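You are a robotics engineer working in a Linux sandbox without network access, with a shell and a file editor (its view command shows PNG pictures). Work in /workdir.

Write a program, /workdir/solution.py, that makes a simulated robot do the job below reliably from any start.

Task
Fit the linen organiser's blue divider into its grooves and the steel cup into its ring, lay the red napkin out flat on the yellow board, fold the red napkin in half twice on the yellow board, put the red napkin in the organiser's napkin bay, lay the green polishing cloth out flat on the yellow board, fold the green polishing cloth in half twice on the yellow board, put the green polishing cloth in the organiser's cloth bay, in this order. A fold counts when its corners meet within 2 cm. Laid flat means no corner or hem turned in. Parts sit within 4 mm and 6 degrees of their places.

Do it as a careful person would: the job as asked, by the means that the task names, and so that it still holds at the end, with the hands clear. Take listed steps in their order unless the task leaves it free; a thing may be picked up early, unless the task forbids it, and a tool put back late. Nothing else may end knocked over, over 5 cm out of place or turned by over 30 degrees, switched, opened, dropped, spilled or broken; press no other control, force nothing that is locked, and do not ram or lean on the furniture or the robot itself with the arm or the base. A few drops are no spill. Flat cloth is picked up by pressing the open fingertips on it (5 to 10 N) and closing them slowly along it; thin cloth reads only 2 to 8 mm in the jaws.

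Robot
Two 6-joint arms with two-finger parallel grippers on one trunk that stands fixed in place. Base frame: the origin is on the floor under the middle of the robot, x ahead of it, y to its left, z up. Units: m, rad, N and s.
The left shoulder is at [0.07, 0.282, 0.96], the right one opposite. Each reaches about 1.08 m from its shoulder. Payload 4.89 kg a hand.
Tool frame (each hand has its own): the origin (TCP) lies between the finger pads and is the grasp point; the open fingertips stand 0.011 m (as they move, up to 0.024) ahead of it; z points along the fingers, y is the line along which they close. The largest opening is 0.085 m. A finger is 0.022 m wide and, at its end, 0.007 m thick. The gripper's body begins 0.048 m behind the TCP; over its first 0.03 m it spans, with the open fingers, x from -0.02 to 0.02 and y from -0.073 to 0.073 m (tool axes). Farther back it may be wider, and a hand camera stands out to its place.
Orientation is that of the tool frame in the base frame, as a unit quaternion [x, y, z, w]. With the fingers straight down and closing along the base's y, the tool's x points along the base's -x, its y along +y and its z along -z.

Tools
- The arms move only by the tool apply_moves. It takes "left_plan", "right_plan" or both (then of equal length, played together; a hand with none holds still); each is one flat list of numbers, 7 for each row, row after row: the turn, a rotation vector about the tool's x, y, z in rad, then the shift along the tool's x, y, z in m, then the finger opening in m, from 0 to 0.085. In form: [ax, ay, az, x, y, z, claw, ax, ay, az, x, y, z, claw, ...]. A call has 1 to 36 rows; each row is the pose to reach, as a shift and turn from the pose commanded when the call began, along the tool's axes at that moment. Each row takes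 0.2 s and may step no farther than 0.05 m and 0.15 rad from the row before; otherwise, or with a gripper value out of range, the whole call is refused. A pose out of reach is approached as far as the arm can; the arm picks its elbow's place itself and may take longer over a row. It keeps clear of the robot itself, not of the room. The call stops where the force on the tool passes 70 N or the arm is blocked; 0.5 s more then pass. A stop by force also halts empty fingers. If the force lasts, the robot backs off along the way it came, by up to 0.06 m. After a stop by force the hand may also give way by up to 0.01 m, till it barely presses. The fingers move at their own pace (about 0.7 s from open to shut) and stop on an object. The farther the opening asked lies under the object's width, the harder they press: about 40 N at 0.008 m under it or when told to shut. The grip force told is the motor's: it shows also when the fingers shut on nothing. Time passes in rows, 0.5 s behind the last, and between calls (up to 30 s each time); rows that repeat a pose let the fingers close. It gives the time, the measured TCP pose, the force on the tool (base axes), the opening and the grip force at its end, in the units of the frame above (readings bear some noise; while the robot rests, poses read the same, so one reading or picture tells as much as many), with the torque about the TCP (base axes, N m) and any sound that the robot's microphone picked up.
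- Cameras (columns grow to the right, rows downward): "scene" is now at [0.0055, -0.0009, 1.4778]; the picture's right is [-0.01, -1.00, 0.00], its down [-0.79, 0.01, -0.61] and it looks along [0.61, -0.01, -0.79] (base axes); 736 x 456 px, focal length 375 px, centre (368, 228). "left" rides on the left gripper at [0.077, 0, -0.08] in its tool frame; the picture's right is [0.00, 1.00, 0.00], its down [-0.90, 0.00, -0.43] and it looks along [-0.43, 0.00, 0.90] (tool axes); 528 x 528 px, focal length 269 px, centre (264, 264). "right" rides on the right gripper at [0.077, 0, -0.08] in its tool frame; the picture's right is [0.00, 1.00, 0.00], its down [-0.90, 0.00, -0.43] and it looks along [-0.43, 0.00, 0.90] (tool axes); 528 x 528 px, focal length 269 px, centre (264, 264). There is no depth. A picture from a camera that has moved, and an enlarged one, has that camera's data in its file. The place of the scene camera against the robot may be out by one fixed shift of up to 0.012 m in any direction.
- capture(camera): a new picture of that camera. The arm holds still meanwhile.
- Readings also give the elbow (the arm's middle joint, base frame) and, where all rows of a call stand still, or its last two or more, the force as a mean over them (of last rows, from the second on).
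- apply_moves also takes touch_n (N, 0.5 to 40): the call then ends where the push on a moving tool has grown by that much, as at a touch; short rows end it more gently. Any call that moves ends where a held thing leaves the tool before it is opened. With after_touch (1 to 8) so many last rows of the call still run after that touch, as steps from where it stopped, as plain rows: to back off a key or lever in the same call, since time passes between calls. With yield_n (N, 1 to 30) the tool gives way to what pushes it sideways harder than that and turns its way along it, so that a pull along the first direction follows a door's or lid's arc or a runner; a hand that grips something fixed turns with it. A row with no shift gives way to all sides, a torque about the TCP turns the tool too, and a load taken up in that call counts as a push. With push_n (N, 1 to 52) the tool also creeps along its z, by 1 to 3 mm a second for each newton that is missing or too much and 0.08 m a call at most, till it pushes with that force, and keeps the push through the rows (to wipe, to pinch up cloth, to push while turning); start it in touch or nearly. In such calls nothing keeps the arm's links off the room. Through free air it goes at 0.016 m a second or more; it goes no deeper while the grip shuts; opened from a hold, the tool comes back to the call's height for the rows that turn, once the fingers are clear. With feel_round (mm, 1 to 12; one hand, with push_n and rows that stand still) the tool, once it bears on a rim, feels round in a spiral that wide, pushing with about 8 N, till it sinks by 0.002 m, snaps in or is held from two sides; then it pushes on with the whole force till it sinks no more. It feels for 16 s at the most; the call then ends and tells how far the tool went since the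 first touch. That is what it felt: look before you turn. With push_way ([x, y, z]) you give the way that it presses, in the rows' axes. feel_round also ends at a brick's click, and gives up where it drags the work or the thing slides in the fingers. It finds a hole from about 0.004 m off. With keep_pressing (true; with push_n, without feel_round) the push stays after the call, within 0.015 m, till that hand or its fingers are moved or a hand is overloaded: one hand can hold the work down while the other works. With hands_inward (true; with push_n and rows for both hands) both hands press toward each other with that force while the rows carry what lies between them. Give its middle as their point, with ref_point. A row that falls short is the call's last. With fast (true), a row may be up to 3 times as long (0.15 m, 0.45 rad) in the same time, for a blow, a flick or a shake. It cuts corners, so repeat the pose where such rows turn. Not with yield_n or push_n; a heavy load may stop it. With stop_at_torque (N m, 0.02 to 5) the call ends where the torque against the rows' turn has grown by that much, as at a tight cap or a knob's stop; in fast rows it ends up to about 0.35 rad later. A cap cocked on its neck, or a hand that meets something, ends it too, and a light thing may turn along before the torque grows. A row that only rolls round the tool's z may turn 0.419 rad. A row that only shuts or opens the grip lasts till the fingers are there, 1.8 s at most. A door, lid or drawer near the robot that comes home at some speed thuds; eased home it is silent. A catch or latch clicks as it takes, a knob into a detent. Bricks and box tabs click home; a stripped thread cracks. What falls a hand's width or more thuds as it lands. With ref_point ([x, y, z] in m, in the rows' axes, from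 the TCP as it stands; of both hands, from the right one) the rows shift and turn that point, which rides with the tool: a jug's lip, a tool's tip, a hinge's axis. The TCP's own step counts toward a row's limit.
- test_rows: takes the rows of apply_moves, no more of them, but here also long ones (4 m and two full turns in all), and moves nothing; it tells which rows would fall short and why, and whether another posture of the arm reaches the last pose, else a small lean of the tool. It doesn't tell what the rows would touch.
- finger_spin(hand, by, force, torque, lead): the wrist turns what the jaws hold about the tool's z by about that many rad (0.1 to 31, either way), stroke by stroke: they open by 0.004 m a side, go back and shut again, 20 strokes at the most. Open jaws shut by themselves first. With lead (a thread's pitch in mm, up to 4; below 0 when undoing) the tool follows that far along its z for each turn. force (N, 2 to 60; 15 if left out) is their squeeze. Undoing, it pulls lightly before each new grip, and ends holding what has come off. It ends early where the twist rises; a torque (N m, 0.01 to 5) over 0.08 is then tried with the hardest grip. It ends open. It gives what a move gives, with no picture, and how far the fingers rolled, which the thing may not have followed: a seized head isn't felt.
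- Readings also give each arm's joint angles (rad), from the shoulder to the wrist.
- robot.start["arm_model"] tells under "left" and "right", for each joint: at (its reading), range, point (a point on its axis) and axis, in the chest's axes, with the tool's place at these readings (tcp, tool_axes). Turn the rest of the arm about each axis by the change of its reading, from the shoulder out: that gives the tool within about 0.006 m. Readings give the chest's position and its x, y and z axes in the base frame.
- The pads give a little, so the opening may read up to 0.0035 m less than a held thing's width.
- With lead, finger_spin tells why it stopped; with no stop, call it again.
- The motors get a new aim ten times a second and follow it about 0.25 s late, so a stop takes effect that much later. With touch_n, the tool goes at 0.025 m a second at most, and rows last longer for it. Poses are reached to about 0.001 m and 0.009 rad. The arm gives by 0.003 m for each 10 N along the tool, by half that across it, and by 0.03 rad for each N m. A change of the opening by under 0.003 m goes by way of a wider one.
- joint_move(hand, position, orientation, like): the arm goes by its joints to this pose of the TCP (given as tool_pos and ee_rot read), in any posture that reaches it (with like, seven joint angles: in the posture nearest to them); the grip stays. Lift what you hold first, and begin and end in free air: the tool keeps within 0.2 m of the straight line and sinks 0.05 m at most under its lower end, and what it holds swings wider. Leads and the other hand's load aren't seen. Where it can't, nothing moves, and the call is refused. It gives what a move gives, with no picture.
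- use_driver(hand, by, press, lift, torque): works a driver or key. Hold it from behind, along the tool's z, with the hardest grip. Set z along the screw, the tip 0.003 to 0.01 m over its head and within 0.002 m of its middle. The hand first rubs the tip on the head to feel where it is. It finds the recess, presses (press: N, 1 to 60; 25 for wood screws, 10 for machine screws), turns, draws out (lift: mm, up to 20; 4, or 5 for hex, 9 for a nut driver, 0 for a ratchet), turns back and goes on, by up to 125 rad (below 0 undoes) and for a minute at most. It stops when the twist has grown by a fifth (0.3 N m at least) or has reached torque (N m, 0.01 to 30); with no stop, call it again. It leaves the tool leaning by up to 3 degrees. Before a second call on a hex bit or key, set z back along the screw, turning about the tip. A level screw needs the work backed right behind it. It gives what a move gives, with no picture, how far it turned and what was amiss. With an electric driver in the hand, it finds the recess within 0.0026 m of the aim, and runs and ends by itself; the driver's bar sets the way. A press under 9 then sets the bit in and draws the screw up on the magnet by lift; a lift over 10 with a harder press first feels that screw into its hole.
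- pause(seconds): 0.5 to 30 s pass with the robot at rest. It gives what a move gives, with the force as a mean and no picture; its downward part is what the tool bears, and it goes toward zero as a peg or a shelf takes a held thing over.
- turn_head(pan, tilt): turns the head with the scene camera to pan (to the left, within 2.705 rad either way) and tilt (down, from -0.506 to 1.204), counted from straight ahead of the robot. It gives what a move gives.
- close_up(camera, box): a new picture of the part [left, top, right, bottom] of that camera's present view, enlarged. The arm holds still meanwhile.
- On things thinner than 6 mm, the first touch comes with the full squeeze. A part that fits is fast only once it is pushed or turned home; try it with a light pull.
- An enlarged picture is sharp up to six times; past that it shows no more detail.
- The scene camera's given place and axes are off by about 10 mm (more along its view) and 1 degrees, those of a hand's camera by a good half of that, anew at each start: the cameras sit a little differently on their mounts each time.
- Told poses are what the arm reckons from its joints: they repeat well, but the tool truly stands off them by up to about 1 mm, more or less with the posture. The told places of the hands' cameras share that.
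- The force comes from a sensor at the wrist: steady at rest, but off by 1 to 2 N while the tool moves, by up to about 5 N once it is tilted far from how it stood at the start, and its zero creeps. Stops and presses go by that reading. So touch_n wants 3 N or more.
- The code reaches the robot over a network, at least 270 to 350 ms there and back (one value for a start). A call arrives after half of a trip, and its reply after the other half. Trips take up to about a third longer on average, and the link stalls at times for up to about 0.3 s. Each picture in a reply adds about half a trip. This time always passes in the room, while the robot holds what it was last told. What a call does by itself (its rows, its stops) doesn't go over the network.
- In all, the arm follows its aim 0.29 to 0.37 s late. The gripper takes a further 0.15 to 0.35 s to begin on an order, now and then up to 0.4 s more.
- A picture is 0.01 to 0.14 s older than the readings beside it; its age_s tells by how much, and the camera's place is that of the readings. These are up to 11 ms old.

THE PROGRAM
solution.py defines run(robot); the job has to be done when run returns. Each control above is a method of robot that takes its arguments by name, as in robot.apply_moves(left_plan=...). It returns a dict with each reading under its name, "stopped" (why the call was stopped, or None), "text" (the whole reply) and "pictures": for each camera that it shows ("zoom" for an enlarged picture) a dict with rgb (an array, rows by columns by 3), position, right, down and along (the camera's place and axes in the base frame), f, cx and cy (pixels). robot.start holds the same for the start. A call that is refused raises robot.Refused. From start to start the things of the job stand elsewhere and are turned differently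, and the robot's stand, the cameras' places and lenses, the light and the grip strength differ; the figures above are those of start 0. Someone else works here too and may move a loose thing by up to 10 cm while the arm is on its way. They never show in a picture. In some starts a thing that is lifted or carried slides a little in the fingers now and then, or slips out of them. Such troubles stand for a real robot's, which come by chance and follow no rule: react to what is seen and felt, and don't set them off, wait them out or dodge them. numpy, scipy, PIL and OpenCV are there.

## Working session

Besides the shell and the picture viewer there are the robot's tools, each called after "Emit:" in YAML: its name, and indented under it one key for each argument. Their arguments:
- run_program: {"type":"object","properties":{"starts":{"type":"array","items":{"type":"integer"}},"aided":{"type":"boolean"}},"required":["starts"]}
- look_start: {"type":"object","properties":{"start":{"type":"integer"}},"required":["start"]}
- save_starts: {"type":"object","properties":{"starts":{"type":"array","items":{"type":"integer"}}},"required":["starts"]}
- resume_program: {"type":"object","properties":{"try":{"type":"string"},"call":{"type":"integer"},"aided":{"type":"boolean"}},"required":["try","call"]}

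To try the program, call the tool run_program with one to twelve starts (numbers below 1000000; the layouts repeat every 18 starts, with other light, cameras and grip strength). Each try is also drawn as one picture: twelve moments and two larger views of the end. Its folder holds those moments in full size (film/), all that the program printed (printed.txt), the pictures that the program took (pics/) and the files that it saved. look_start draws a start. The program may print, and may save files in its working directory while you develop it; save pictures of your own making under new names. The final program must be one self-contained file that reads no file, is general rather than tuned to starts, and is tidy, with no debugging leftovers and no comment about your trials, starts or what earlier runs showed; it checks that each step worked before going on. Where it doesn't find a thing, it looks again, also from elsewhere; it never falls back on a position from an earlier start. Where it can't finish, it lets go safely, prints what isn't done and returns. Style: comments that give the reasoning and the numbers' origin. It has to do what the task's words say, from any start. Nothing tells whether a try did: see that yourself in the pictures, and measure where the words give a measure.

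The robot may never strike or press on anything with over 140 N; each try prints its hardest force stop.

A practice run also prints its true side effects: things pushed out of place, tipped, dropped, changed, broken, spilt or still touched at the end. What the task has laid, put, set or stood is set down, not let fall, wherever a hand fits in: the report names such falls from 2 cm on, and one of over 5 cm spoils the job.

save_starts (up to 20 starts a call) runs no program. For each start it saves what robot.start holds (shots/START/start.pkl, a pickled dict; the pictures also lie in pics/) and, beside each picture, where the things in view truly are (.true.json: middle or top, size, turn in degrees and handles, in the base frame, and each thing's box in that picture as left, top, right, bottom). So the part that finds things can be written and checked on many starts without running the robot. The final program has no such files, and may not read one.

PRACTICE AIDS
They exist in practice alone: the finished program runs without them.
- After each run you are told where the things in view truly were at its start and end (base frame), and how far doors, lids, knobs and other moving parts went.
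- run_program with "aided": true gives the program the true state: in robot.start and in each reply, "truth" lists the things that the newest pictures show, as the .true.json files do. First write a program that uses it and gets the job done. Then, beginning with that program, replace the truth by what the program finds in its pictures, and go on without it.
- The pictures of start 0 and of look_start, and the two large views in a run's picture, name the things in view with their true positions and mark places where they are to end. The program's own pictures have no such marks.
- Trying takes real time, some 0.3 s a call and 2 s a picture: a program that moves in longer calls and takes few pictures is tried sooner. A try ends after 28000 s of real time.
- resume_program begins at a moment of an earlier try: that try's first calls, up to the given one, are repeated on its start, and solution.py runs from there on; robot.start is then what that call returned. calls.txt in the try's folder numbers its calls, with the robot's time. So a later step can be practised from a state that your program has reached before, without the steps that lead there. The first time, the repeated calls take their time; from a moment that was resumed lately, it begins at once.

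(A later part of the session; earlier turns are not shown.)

View /tmp/m.png

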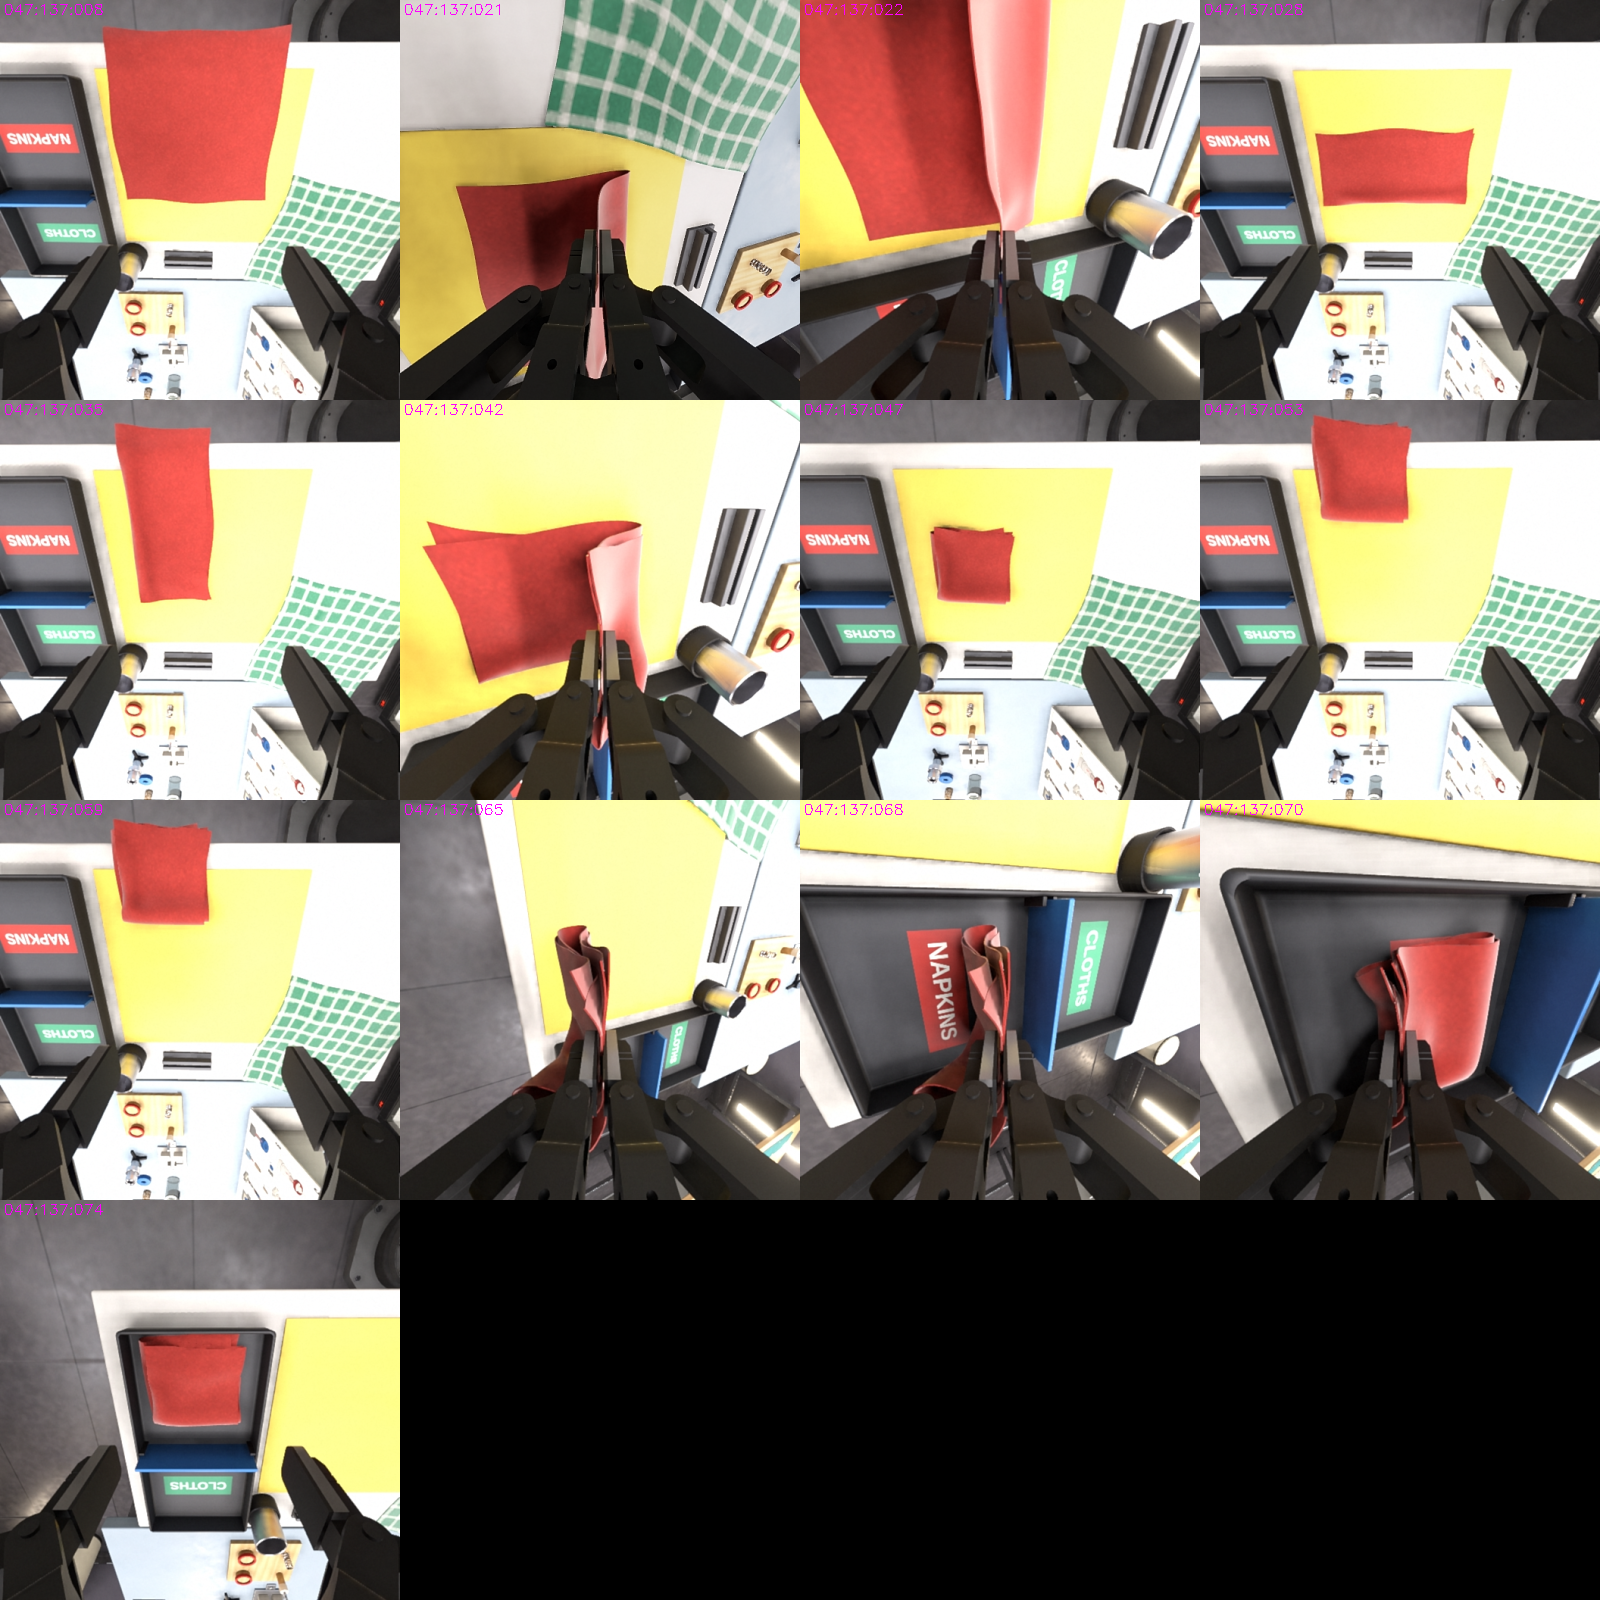

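```bash
cd /workdir/dev; ls; ls src; wc -l src/*
```

```text
cal0.py
cal1.py
cal2.py
colours.py
crop.py
dbg.py
e1.py
e10.py
e11.py
e12.py
e2.py
e3.py
e4.py
e5.py
e6.py
e7.py
e8.py
e9.py
hooks.py
kin.py
last.sh
lib0.py
lib1.py
lv.sh
lvn.sh
mk.sh
mont.py
old_cloths.py
plan.py
pv.py
queue
r1.py
reach.py
res.sh
src
state
t1.py
t2.py
t3.py
tab.py
tv1.py
tv2.py
tv3.py
tv4.py
use.sh
x0.py
x1.py
x10.py
x11.py
x12.py
x2.py
x3.py
x4.py
x5.py
x6.py
x7.py
x8.py
x9.py
a_head.py
b_motion.py
c_vision.py
d_eyes.py
e_parts.py
f_cloths.py
   87 src/a_head.py
  164 src/b_motion.py
  190 src/c_vision.py
  135 src/d_eyes.py
  212 src/e_parts.py
  229 src/f_cloths.py
 1017 total
```

```bash
cd /workdir/dev; cat src/a_head.py src/b_motion.py
```

```text
"""Stock the linen organiser: fit the divider and the cup, then fold and stow both cloths.

All places are in the board frame. Its origin is the middle of the yellow board's top, u points to
the organiser, v runs from the napkin bay to the cloth bay, and z is up. A hand's pose is the point
where its shut fingertips meet, with the tool's axes as the columns of a matrix.
"""
import cv2
import numpy as np
from scipy.spatial.transform import Rotation

U, V, UP = np.eye(3)
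LEFT, RIGHT = 'left', 'right'
HANDS = (LEFT, RIGHT)

# The things' own measures (m).
BOARD = np.array([.152, .147])      # half sizes
TABLE = -.004                       # the board is 4 mm thick
LABEL = np.array([.060, .022])      # half sizes of the label on each bay's floor
DIVIDER = np.array([.0825, .0025, .0275])   # half sizes
DIVIDER_FOOT = .002                 # its lower edge while it stands in its rest
CUP_RADIUS, CUP_HEIGHT = .025, .070
CLOTHS = {'red': .25, 'green': .26}         # both are squares
# The organiser, measured from the middle between its grooves.
FLOOR, WALL, RING_TOP = .001, .031, .024
LABELS = {'red': -.090 * V, 'green': .090 * V}
BAYS = {'red': -.087 * V, 'green': .087 * V}
RING = np.array([-.1172, .1440, 0])

# The gripper (m).
OPEN = .085
FINGER = .007                       # a finger's thickness at its end
TIP = .024                          # the shut fingertips, ahead of the TCP
CAMERA = np.array([.077, 0, -.080 - TIP])   # the hand camera, from the shut fingertips
WRIST = .266                        # the wrist, behind the shut fingertips


class Unfinished(Exception):
    """A step could not be done, in spite of its retries."""


def unit(v):
    return np.asarray(v, float) / np.linalg.norm(v)


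def flat(p):
    return np.array([p[0], p[1], 0.])


def spin(axis, angle):
    return Rotation.from_rotvec(unit(axis) * angle).as_matrix()


def bearing(v):
    return float(np.arctan2(v[1], v[0]))


def wrap(angle, period=2 * np.pi):
    return (angle + period / 2) % period - period / 2


def heading(way, lean=0.):
    """Tool axes with the fingers down, closing across `way`, and the camera looking along it.

    A positive lean swings the fingers toward `way`.
    """
    x = -unit(flat(way))
    return np.column_stack([x, np.cross(-UP, x), -UP]) @ spin(-V, lean)


def ground(point):
    """The height of what lies under a point: the board or the table."""
    return 0. if (np.abs(point[:2]) < BOARD).all() else TABLE


def fit(residuals, guess, spread, gates):
    """Gauss-Newton fit that trusts `guess` within `spread` and ignores residuals over each gate."""
    guess, spread = np.array(guess, float), np.array(spread, float)
    x = guess.copy()
    for gate in gates:
        r = residuals(x)
        slopes = np.column_stack([(residuals(x + step * 1e-3) - r) * 1e3 for step in np.diag(spread)])
        weights = np.clip(1 - (r / gate) ** 2, 0, 1) ** 2 / gate ** 2
        x = x - spread * np.linalg.solve(slopes.T @ (slopes * weights[:, None]) + np.eye(len(x)),
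                                         slopes.T @ (weights * r) + (x - guess) / spread)
    return x


# ---------------------------------------------------------------- moving

class Arm:
    """One arm's kinematics in the base frame, from the model that the robot gives at the start."""

    def __init__(self, model, chest, chest_axes):
        live = [i for i, axis in enumerate(model['axis']) if np.any(axis)]
        self.rest = np.array(model['at'])[live]
        self.limits = np.array(model['range'])[live]
        self.points = np.array(model['point'])[live] @ chest_axes + chest
        self.axes = np.array([unit(model['axis'][i]) for i in live]) @ chest_axes
        self.tcp = np.array(model['tcp']) @ chest_axes + chest
        self.tool = (np.array(model['tool_axes']) @ chest_axes).T

    def forward(self, angles):
        R, shift, points, axes = np.eye(3), np.zeros(3), [], []
        turns = Rotation.from_rotvec(self.axes * (angles - self.rest)[:, None]).as_matrix()
        for turn, point, axis in zip(turns, self.points, self.axes):
            points.append(R @ point + shift)
            axes.append(R @ axis)
            shift = shift + R @ (point - turn @ point)
            R = R @ turn
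        return R @ self.tcp + shift, R @ self.tool, np.array(points), np.array(axes)

    def reaches(self, tcp, R):
        """Whether the pose has a posture with the elbow still bent and no joint at its stop."""
        angles = self.rest.copy()
        for _ in range(30):
            at, turned, points, axes = self.forward(angles)
            error = np.r_[tcp - at, Rotation.from_matrix(R @ turned.T).as_rotvec() * .3]
            if np.linalg.norm(error) < 3e-4:
                angles[5] = wrap(angles[5])
                slack = min((angles - self.limits[:, 0]).min(), (self.limits[:, 1] - angles).min())
                return angles[2] > .25 and slack > .05
            J = np.c_[np.cross(axes, at - points), axes * .3].T
            step = J.T @ np.linalg.solve(J @ J.T + 1e-4 * np.eye(6), error)
            angles += step * min(1, .5 / np.abs(step).max())
            angles[2] = max(angles[2], .02)
        return False


class Hands:
    """Both arms, moved in the board frame. A goal is (point, axes, opening); None keeps a part."""

    PARKS = {LEFT: (np.array([-.40, .10, .19]), heading(U)), RIGHT: (np.array([.08, -.30, .19]), heading(V))}
    CLEAR = .10     # fingertips this high pass over everything on the work table

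    def __init__(self, robot):
        self.robot = robot
        self.last = dict(robot.start)
        self.origin, self.axes = np.zeros(3), np.eye(3)
        chest = np.array(self.last['chest position']), np.array(self.last['chest axes'])
        self.arms = {hand: Arm(self.last['arm_model'][hand], *chest) for hand in HANDS}
        self.claw = {hand: min(OPEN, self.gap(hand)) for hand in HANDS}

    def call(self, control, **arguments):
        reply = getattr(self.robot, control)(**arguments)
        self.last.update(reply)
        return reply

    def local(self, point):
        return (np.array(point) - self.origin) @ self.axes

    def rot(self, hand):
        return self.axes.T @ Rotation.from_quat(self.last[hand + '_ee_rot']).as_matrix()

    def pos(self, hand):
        return self.local(self.last[hand + '_tool_pos']) + self.rot(hand)[:, 2] * TIP

    def gap(self, hand):
        return self.last[hand + '_finger_gap']

    def force(self, hand):
        return np.array(self.last[hand + '_ft_force']) @ self.axes

    def reaches(self, hand, point, R):
        return self.arms[hand].reaches(self.origin + self.axes @ (point - R[:, 2] * TIP), self.axes @ R)

    def outward(self, hand, point):
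        """The level way from the arm's first joint to the point."""
        return flat(point - self.local(self.arms[hand].points[0]))

    def down(self, hand):
        """Straight down, in the hand's axes."""
        return [float(x) for x in -self.rot(hand)[2]]

    def play(self, paths, **options):
        """Run each hand's list of goals as rows. Returns why it stopped early, or None."""
        count = max(map(len, paths.values()))
        for first in range(0, count, 36):
            plans = {}
            for hand, path in paths.items():
                R0 = self.rot(hand)
                tcp = self.pos(hand) - R0[:, 2] * TIP
                rows = []
                for point, R, claw in (path + path[-1:] * (count - len(path)))[first:first + 36]:
                    rows += [*Rotation.from_matrix(R0.T @ R).as_rotvec(), *(point - R[:, 2] * TIP - tcp) @ R0, claw]
                    self.claw[hand] = claw
                plans[hand + '_plan'] = [float(x) for x in rows]
            stopped = self.call('apply_moves', **plans, **options)['stopped']
            if stopped:
                return stopped
        return None

    def split(self, hand, point, R):
        """The tool's axes as a heading angle and a tilt vector.

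        The wrist cannot roll through the heading that faces the arm's own base, so the angle is
        counted from the opposite one. The wrist stands 0.127 m beside the plane of the arm.
        """
        hinge = np.cross(-UP, R[:, 2])
        sine = np.linalg.norm(hinge)
        tilt = hinge / max(sine, 1e-9) * np.arctan2(sine, -R[2, 2])
        way = -(Rotation.from_rotvec(-tilt).as_matrix() @ R)[:, 0]
        out = self.outward(hand, point - R[:, 2] * WRIST)
        middle = bearing(out) + (1 if hand == LEFT else -1) * np.arcsin(.127 / np.linalg.norm(out))
        return np.r_[middle + wrap(bearing(way) - middle), tilt]

    def go(self, goals, step=.04, turn=.13, hold=0, **options):
        """Move the hands together along straight lines through their goals, then hold for some rows."""
        goals = {hand: goal if isinstance(goal, list) else [goal] for hand, goal in goals.items()}
        paths = {hand: [(self.pos(hand), self.rot(hand), self.claw[hand])] for hand in goals}
        for leg in range(max(map(len, goals.values()))):
            legs, rows = {}, 1
            for hand, goal in goals.items():
                a = paths[hand][-1]
                b = [old if new is None else new for old, new in zip(a, goal[min(leg, len(goal) - 1)])]
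                start = self.split(hand, *a[:2])
                change = self.split(hand, *b[:2]) - start
                angle = np.linalg.norm(change)
                rows = max(rows, (np.linalg.norm(b[0] - a[0]) + TIP * angle) / step, angle / turn)
                legs[hand] = a[0], b[0] - a[0], start, change, b[2]
            rows = int(np.ceil(rows))
            for hand, (point, shift, start, change, claw) in legs.items():
                for part in np.arange(1, rows + 1) / rows:
                    angle, *tilt = start + change * part
                    R = Rotation.from_rotvec(tilt).as_matrix() @ heading([np.cos(angle), np.sin(angle)])
                    paths[hand].append((point + shift * part, R, claw))
        return self.play({hand: path[1:] + path[-1:] * hold for hand, path in paths.items()}, **options)

    def travel(self, goals, hold=1):
        """Go up, across and down to each hand's goal."""
        def raised(point):
            return flat(point) + UP * max(point[2], self.CLEAR)
        stopped = self.go({hand: [(raised(self.pos(hand)), None, None), (raised(point), R, claw), (point, R, claw)]
                           for hand, (point, R, claw) in goals.items()}, step=.045, hold=hold)
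        if stopped and 'left the tool' not in stopped:
            raise Unfinished('an arm was stopped on its way: ' + stopped)

    def park(self, *hands):
        away = [hand for hand in hands if np.linalg.norm(self.pos(hand) - self.PARKS[hand][0]) > .02]
        if away:
            self.travel({hand: (*self.PARKS[hand], OPEN) for hand in away}, hold=0)

    def grip(self, claw, *hands):
        self.claw.update({hand: claw for hand in hands})
        self.call('apply_moves', **{hand + '_plan': [0.] * 6 + [float(claw)] for hand in hands})

    def press(self, hand, force, rows, **options):
        """Creep straight down until the hand pushes with this force."""
        return self.play({hand: [(self.pos(hand), self.rot(hand), self.claw[hand])] * rows},
                         push_n=force, push_way=self.down(hand), **options)
```

```bash
cd /workdir/dev; cat src/f_cloths.py
```

```text
# ---------------------------------------------------------------- the cloths

def corners_of(outline, angle):
    """The outline's corners, by their sides in the turned frame: (-, -), (+, -), (+, +), (-, +)."""
    return np.array([outline[(outline @ spin(UP, angle) @ way).argmax()] for way in (-U - V, U - V, U + V, V - U)])


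def slant(outline, edge):
    """How far most of the outline is turned from the board's edges. What hangs off the table is left out."""
    chords = np.roll(outline, -12, 0) - np.roll(outline, 12, 0)
    chords = chords[(outline[:, 1] > edge + .005) & (outline[:, 0] > outline[:, 0].max() - .2)]
    return np.angle(np.sum((chords[:, 0] + 1j * chords[:, 1]) ** 4)) / 4


def short(claw):
    """How far the fingertips stand behind their shut place at this opening."""
    return TIP - np.interp(claw, (0, .02, .04, .06, OPEN), (TIP, .0237, .0222, .0185, .011))


def rolled(roll):
    """Tool axes with the fingers swung from straight down toward +v, closing in that same plane."""
    return spin(U, roll) @ heading(U)


class Cloths:
    """Lays out, folds and stows the cloths.

    A pinch leaves a lasting crease, which shortens the cloth and spoils the folds. So a cloth is
    slid till a hem sticks out over the table's edge, and is taken there with a finger on each face.
    """

    OVERHANG = .022     # a longer hem droops too steeply to be scooped up
    BITE = .019         # how much of it comes between the pads

    def __init__(self, hands, eyes):
        self.hands, self.eyes = hands, eyes

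    def find(self, colour, first=RIGHT):
        """The cloth's outline. The right camera sees all of the board, the left one the table before it."""
        stations = {RIGHT: ((0, -.11, .34), V), LEFT: ((-.30, 0, .33), U)}
        for hand in sorted(HANDS, key=lambda hand: hand != first):
            self.hands.park(*set(HANDS) - {hand})
            outline = self.eyes.look(hand, *stations[hand]).cloth(colour)
            if outline is not None:
                return outline
        raise Unfinished(f'the {colour} cloth was not found')

    def slide(self, hand, point, R, legs):
        """Press the open fingertips on a point, and draw the cloth along. Each leg is (place, turn)."""
        hands = self.hands
        hands.park(*set(HANDS) - {hand})
        point = flat(point) + UP * (ground(point) - short(OPEN))
        hands.travel({hand: (point + UP * .08, R, OPEN)}, hold=0)
        hands.go({hand: [(point + UP * height, R, OPEN) for height in (.04, .025, .015, .009, .005)]}, hold=1)
        stops = [np.r_[hands.pos(hand)[:2], 0]] * 4
        for place, angle in legs:
            change = np.r_[place[:2], angle] - stops[-1]
            rows = int(max(np.linalg.norm(change[:2]) / .012, abs(change[2]) / .06)) + 2
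            stops += list(stops[-1] + np.outer(np.arange(1, rows + 1) / rows, change))
        stops += stops[-1:]
        for first in range(0, len(stops), 36):
            height = UP * hands.pos(hand)[2]
            hands.play({hand: [(flat(stop) + height, spin(UP, stop[2]) @ R, OPEN) for stop in stops[first:first + 36]]},
                       push_n=5)
        hands.go({hand: (hands.pos(hand) + UP * .05, None, None)}, step=.025)

    def scoop(self, hand, u):
        """Take the hem that sticks out over the table's edge. True if the fingers hold it.

        Shut on straight, the drooping hem would buckle. So the lower finger first rises along the
        table's face till it carries the hem, and then stays where it is while the upper one comes down.
        """
        hands, R, claw = self.hands, rolled(1.), .06

        def lower_tip(v, z, claw):
            tip = np.array([u, self.eyes.edge + v, TABLE + z])
            return tip + R[:, 2] * short(claw) + np.cross(U, R[:, 2]) * claw / 2, R, claw
        hands.travel({hand: lower_tip(-.028, -.028, claw)}, hold=0)
        hands.go({hand: lower_tip(-.004, -.028, claw)}, step=.01, hold=1)
        hands.go({hand: [lower_tip(-.004, 0, claw)] + [lower_tip(-.003, .001, left) for left in np.linspace(.05, 0, 6)]},
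                 step=.008, hold=1)
        hands.grip(0, hand)
        return hands.gap(hand) > .0005

    def draw_out(self, *holding):
        """Open a little, and draw the lower finger out from under the hem."""
        hands = self.hands
        hands.grip(.012, *holding)
        back = {hand: unit(flat(-hands.rot(hand)[:, 2])) for hand in holding}
        hands.go({hand: [(hands.pos(hand) + back[hand] * x + UP * z, None, None) for x, z in ((.03, .003), (.04, .04))]
                  for hand in holding}, step=.008)

    def make_way(self, u):
        """Swing the right arm's shoulder out of the place where the left wrist goes to scoop."""
        self.hands.travel({RIGHT: (np.array([u, .03, .15]), rolled(.9), .06)}, hold=0)

    def lift_corner(self, u):
        """A hem that meets the board's edge squarely jams there. Led by one corner, it rides up aslant."""
        self.make_way(.11)
        edge = self.eyes.edge
        if self.scoop(LEFT, u):
            stops = ((0, .002, .02, .9, 0), (.01, .04, .08, .7, 0), (.08, .05, .08, .7, .24), (.135, .07, .016, .9, .4))
            self.hands.go({LEFT: [(np.array([u + x, edge + y, z]), spin(UP, yaw) @ rolled(roll), None)
                                  for x, y, z, roll, yaw in stops]}, step=.012)
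        self.draw_out(LEFT)

    def lay_out(self, colour):
        """Bring the open cloth to the middle of the board. Returns its corners."""
        size, edge, hand = CLOTHS[colour], self.eyes.edge, LEFT
        for _ in range(14):
            outline = self.find(colour, hand)
            corners = corners_of(outline, slant(outline, edge))
            angle = bearing(corners[2] - corners[1]) - np.pi / 2
            turn = spin(UP, angle)
            middle = corners[1] + turn @ (V - U) * size / 2
            hand = RIGHT
            if outline[:, 0].min() > -.2 and outline[:, 1].min() > edge - .012:
                middle, angle = self.pose(corners)
                if np.abs(middle).max() < .012 and abs(angle) < .06:
                    return corners
                self.slide(RIGHT, middle, spin(UP, angle) @ heading(V), [(0 * U, -angle)])
            elif middle[0] > -.1:
                self.slide(RIGHT, middle, turn @ heading(V), [(0 * U, -angle)])
            elif self.rides_up(outline, middle):
                # The fingers cannot climb the edge either, so they press on the part that is over it.
                u = max(middle[0], -BOARD[0] + .014)
                across = np.clip(outline[np.abs(outline[:, 0] - u - .01) < .001, 1], -BOARD[1], BOARD[1])
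                point = np.array([u, (across.min() + across.max()) / 2, 0])
                self.slide(RIGHT, point, heading(U), [(point + U * .09, 0), (turn.T @ (point - middle), -angle)])
            else:
                # Square it up, 2 cm clear of the board.
                clear = np.array([min(middle[0], -BOARD[0] - .02 - size / 2), middle[1], 0])
                hand = LEFT
                if corners[1][1] < edge - .012:     # it hangs down, and may be much longer than it looks
                    self.slide(LEFT, middle, turn @ heading(U), [(clear + V * .035, -angle)])
                    continue
                end = np.array([clear[0], edge - self.OVERHANG + size / 2, 0])
                self.slide(LEFT, middle, turn @ heading(U), [(clear, -angle), (end, -angle)])
                self.lift_corner(end[0] + size / 2 - .02)
                hand = RIGHT
        raise Unfinished(f'the {colour} cloth would not lie flat on the board')

    @staticmethod
    def pose(corners):
        """The middle of four corners, and how far their sides are turned."""
        sides = np.roll(corners, -1, 0) - corners
        return corners.mean(0), bearing(sides[0] - sides[2] + np.cross(sides[1] - sides[3], UP))

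    @staticmethod
    def rides_up(outline, middle):
        """Whether the cloth can be drawn onto the board: its front is on it, or meets its edge aslant."""
        rows = (outline[np.abs(outline[:, 1] - v) < .002, 0] for v in np.arange(-.14, .145, .02))
        front = np.array([row.max() for row in rows if len(row)])
        jams = (front[1:] < -BOARD[0] + .01) & (np.abs(np.diff(front)) < .006)
        return middle[1] < .04 and not jams.any() and (front > -BOARD[0] + .026).sum() > 5

    def carry(self, grips, stops, step=.02, hold=0):
        """Move the hands, each at its own u, through stops of (v, z, roll)."""
        return self.hands.go({hand: [(np.array([u, v, z]), rolled(roll), None) for v, z, roll in stops]
                              for hand, u in grips.items()}, step=step, hold=hold)

    def present(self, colour, corners, u, turn=0.):
        """Turn the cloth, and slide it till its -v hem sticks out over the table's edge. Returns that hem's ends."""
        middle, angle = self.pose(corners)
        corners = np.roll(corners, -1 if turn else 0, 0)
        lengths = np.linalg.norm(corners[[3, 2]] - corners[:2], axis=1)
        end = np.array([u, self.eyes.edge - self.OVERHANG + lengths.mean() / 2, 0])
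        for _ in range(4):
            legs = [(u * U, turn - angle)] if turn else []
            self.slide(RIGHT, middle, spin(UP, angle) @ heading(V), legs + [(end, turn - angle)])
            corners, turn = corners_of(self.find(colour), 0), 0.
            # The hem droops, so its place is told by the far side.
            corners[:2, 1] = corners[[3, 2], 1] - lengths
            middle, angle = self.pose(corners)
            if abs(middle[0] - u) < .012 and np.abs(corners[:2, 1] - self.eyes.edge + self.OVERHANG).max() < .006:
                return corners[:2]
        raise Unfinished(f"the {colour} cloth's hem would not come to the table's edge")

    def fold(self, colour, held, inset):
        """Take the hem by the corners in `held`, and lay the cloth down so that they end on the other hem's."""
        hands, eyes, edge = self.hands, self.eyes, self.eyes.edge
        grips = {hand: corner[0] + inset[hand] for hand, corner in held.items()}
        if LEFT in grips:
            self.make_way(grips[RIGHT])
            self.scoop(LEFT, grips[LEFT])
            self.carry({LEFT: grips[LEFT]}, [(edge, .004, .5)])
        self.scoop(RIGHT, grips[RIGHT])
        hang, hem = CLOTHS[colour] - self.BITE, -CLOTHS[colour] / 4
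        # Drawn in over the table's edge, the free hem is stroked backward and cannot turn under.
        self.carry(grips, [(edge + .007, .03, .5), (-.12, .15, .4), (-.12, hang + .02, .3), (edge - .033, hang + .02, .3),
                           (edge - .033, hang - .035, .3)], hold=2)
        self.carry(grips, [(hem + .06, hang - .035, .3), (hem + .15, hang - .123, .3), (hem + .085, .07, .35)], .013, 2)
        shifts = {}
        for hand, corner in held.items():
            outline = eyes.snap(hand).cloth(colour, (corner[0] - .15, hem - .05), (corner[0] + .15, hem + .08), 2000)
            free = corners_of(outline, 0)[0 if inset[hand] > 0 else 1]
            shifts[hand] = free - corner
        across = np.mean([shift[0] for shift in shifts.values()])
        hands.go({hand: [(np.array([grips[hand] + across, edge + shift[1] + v, z]), rolled(.9), None)
                         for v, z in ((.02, .035), (.003, .019))] for hand, shift in shifts.items()}, step=.01, hold=1)
        self.draw_out(*grips)
        return corners_of(self.find(colour), 0)

    def fold_once(self, colour, corners):
        left, right = self.present(colour, corners, .01)
        return self.fold(colour, {LEFT: left, RIGHT: right}, {LEFT: .018, RIGHT: -.018})

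    def fold_again(self, colour, corners):
        corner = self.present(colour, corners, .05, -np.pi / 2)[0]
        return self.fold(colour, {RIGHT: corner}, {RIGHT: .055})

    def stow(self, colour, corners):
        size, edge = CLOTHS[colour], self.eyes.edge
        left, right = self.present(colour, corners, .05)
        grip = left[0] + .055
        self.scoop(RIGHT, grip)
        self.carry({RIGHT: grip}, [(edge + .007, .03, .9), (-.14, .18, .45)])
        self.eyes.snap(RIGHT)
        u, v, _ = self.eyes.in_organiser(BAYS[colour]) + U * (grip - (left + right)[0] / 2)
        hang, roll = size / 2 - self.BITE, .45 if colour == 'red' else .3
        self.carry({RIGHT: u}, [(v + .045, .18, roll)], hold=2)
        self.carry({RIGHT: u}, [(v + .045, hang, roll), (v + .01, hang - .01, roll)], .01)
        self.eyes.snap(RIGHT)
        self.carry({RIGHT: u}, [(v - .02, hang - .045, roll), (v - .03, .025, roll)], .01)
        self.eyes.snap(RIGHT)
        self.hands.grip(.012, RIGHT)
        self.carry({RIGHT: u}, [(v - .04, .055, roll), (v - .04, .1, roll)], .008)
        return self.eyes.look(RIGHT, np.array([u, v - .12, .27]), V).cloth(colour, (u - .1, v - .1), (u + .1, v + .1))
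```

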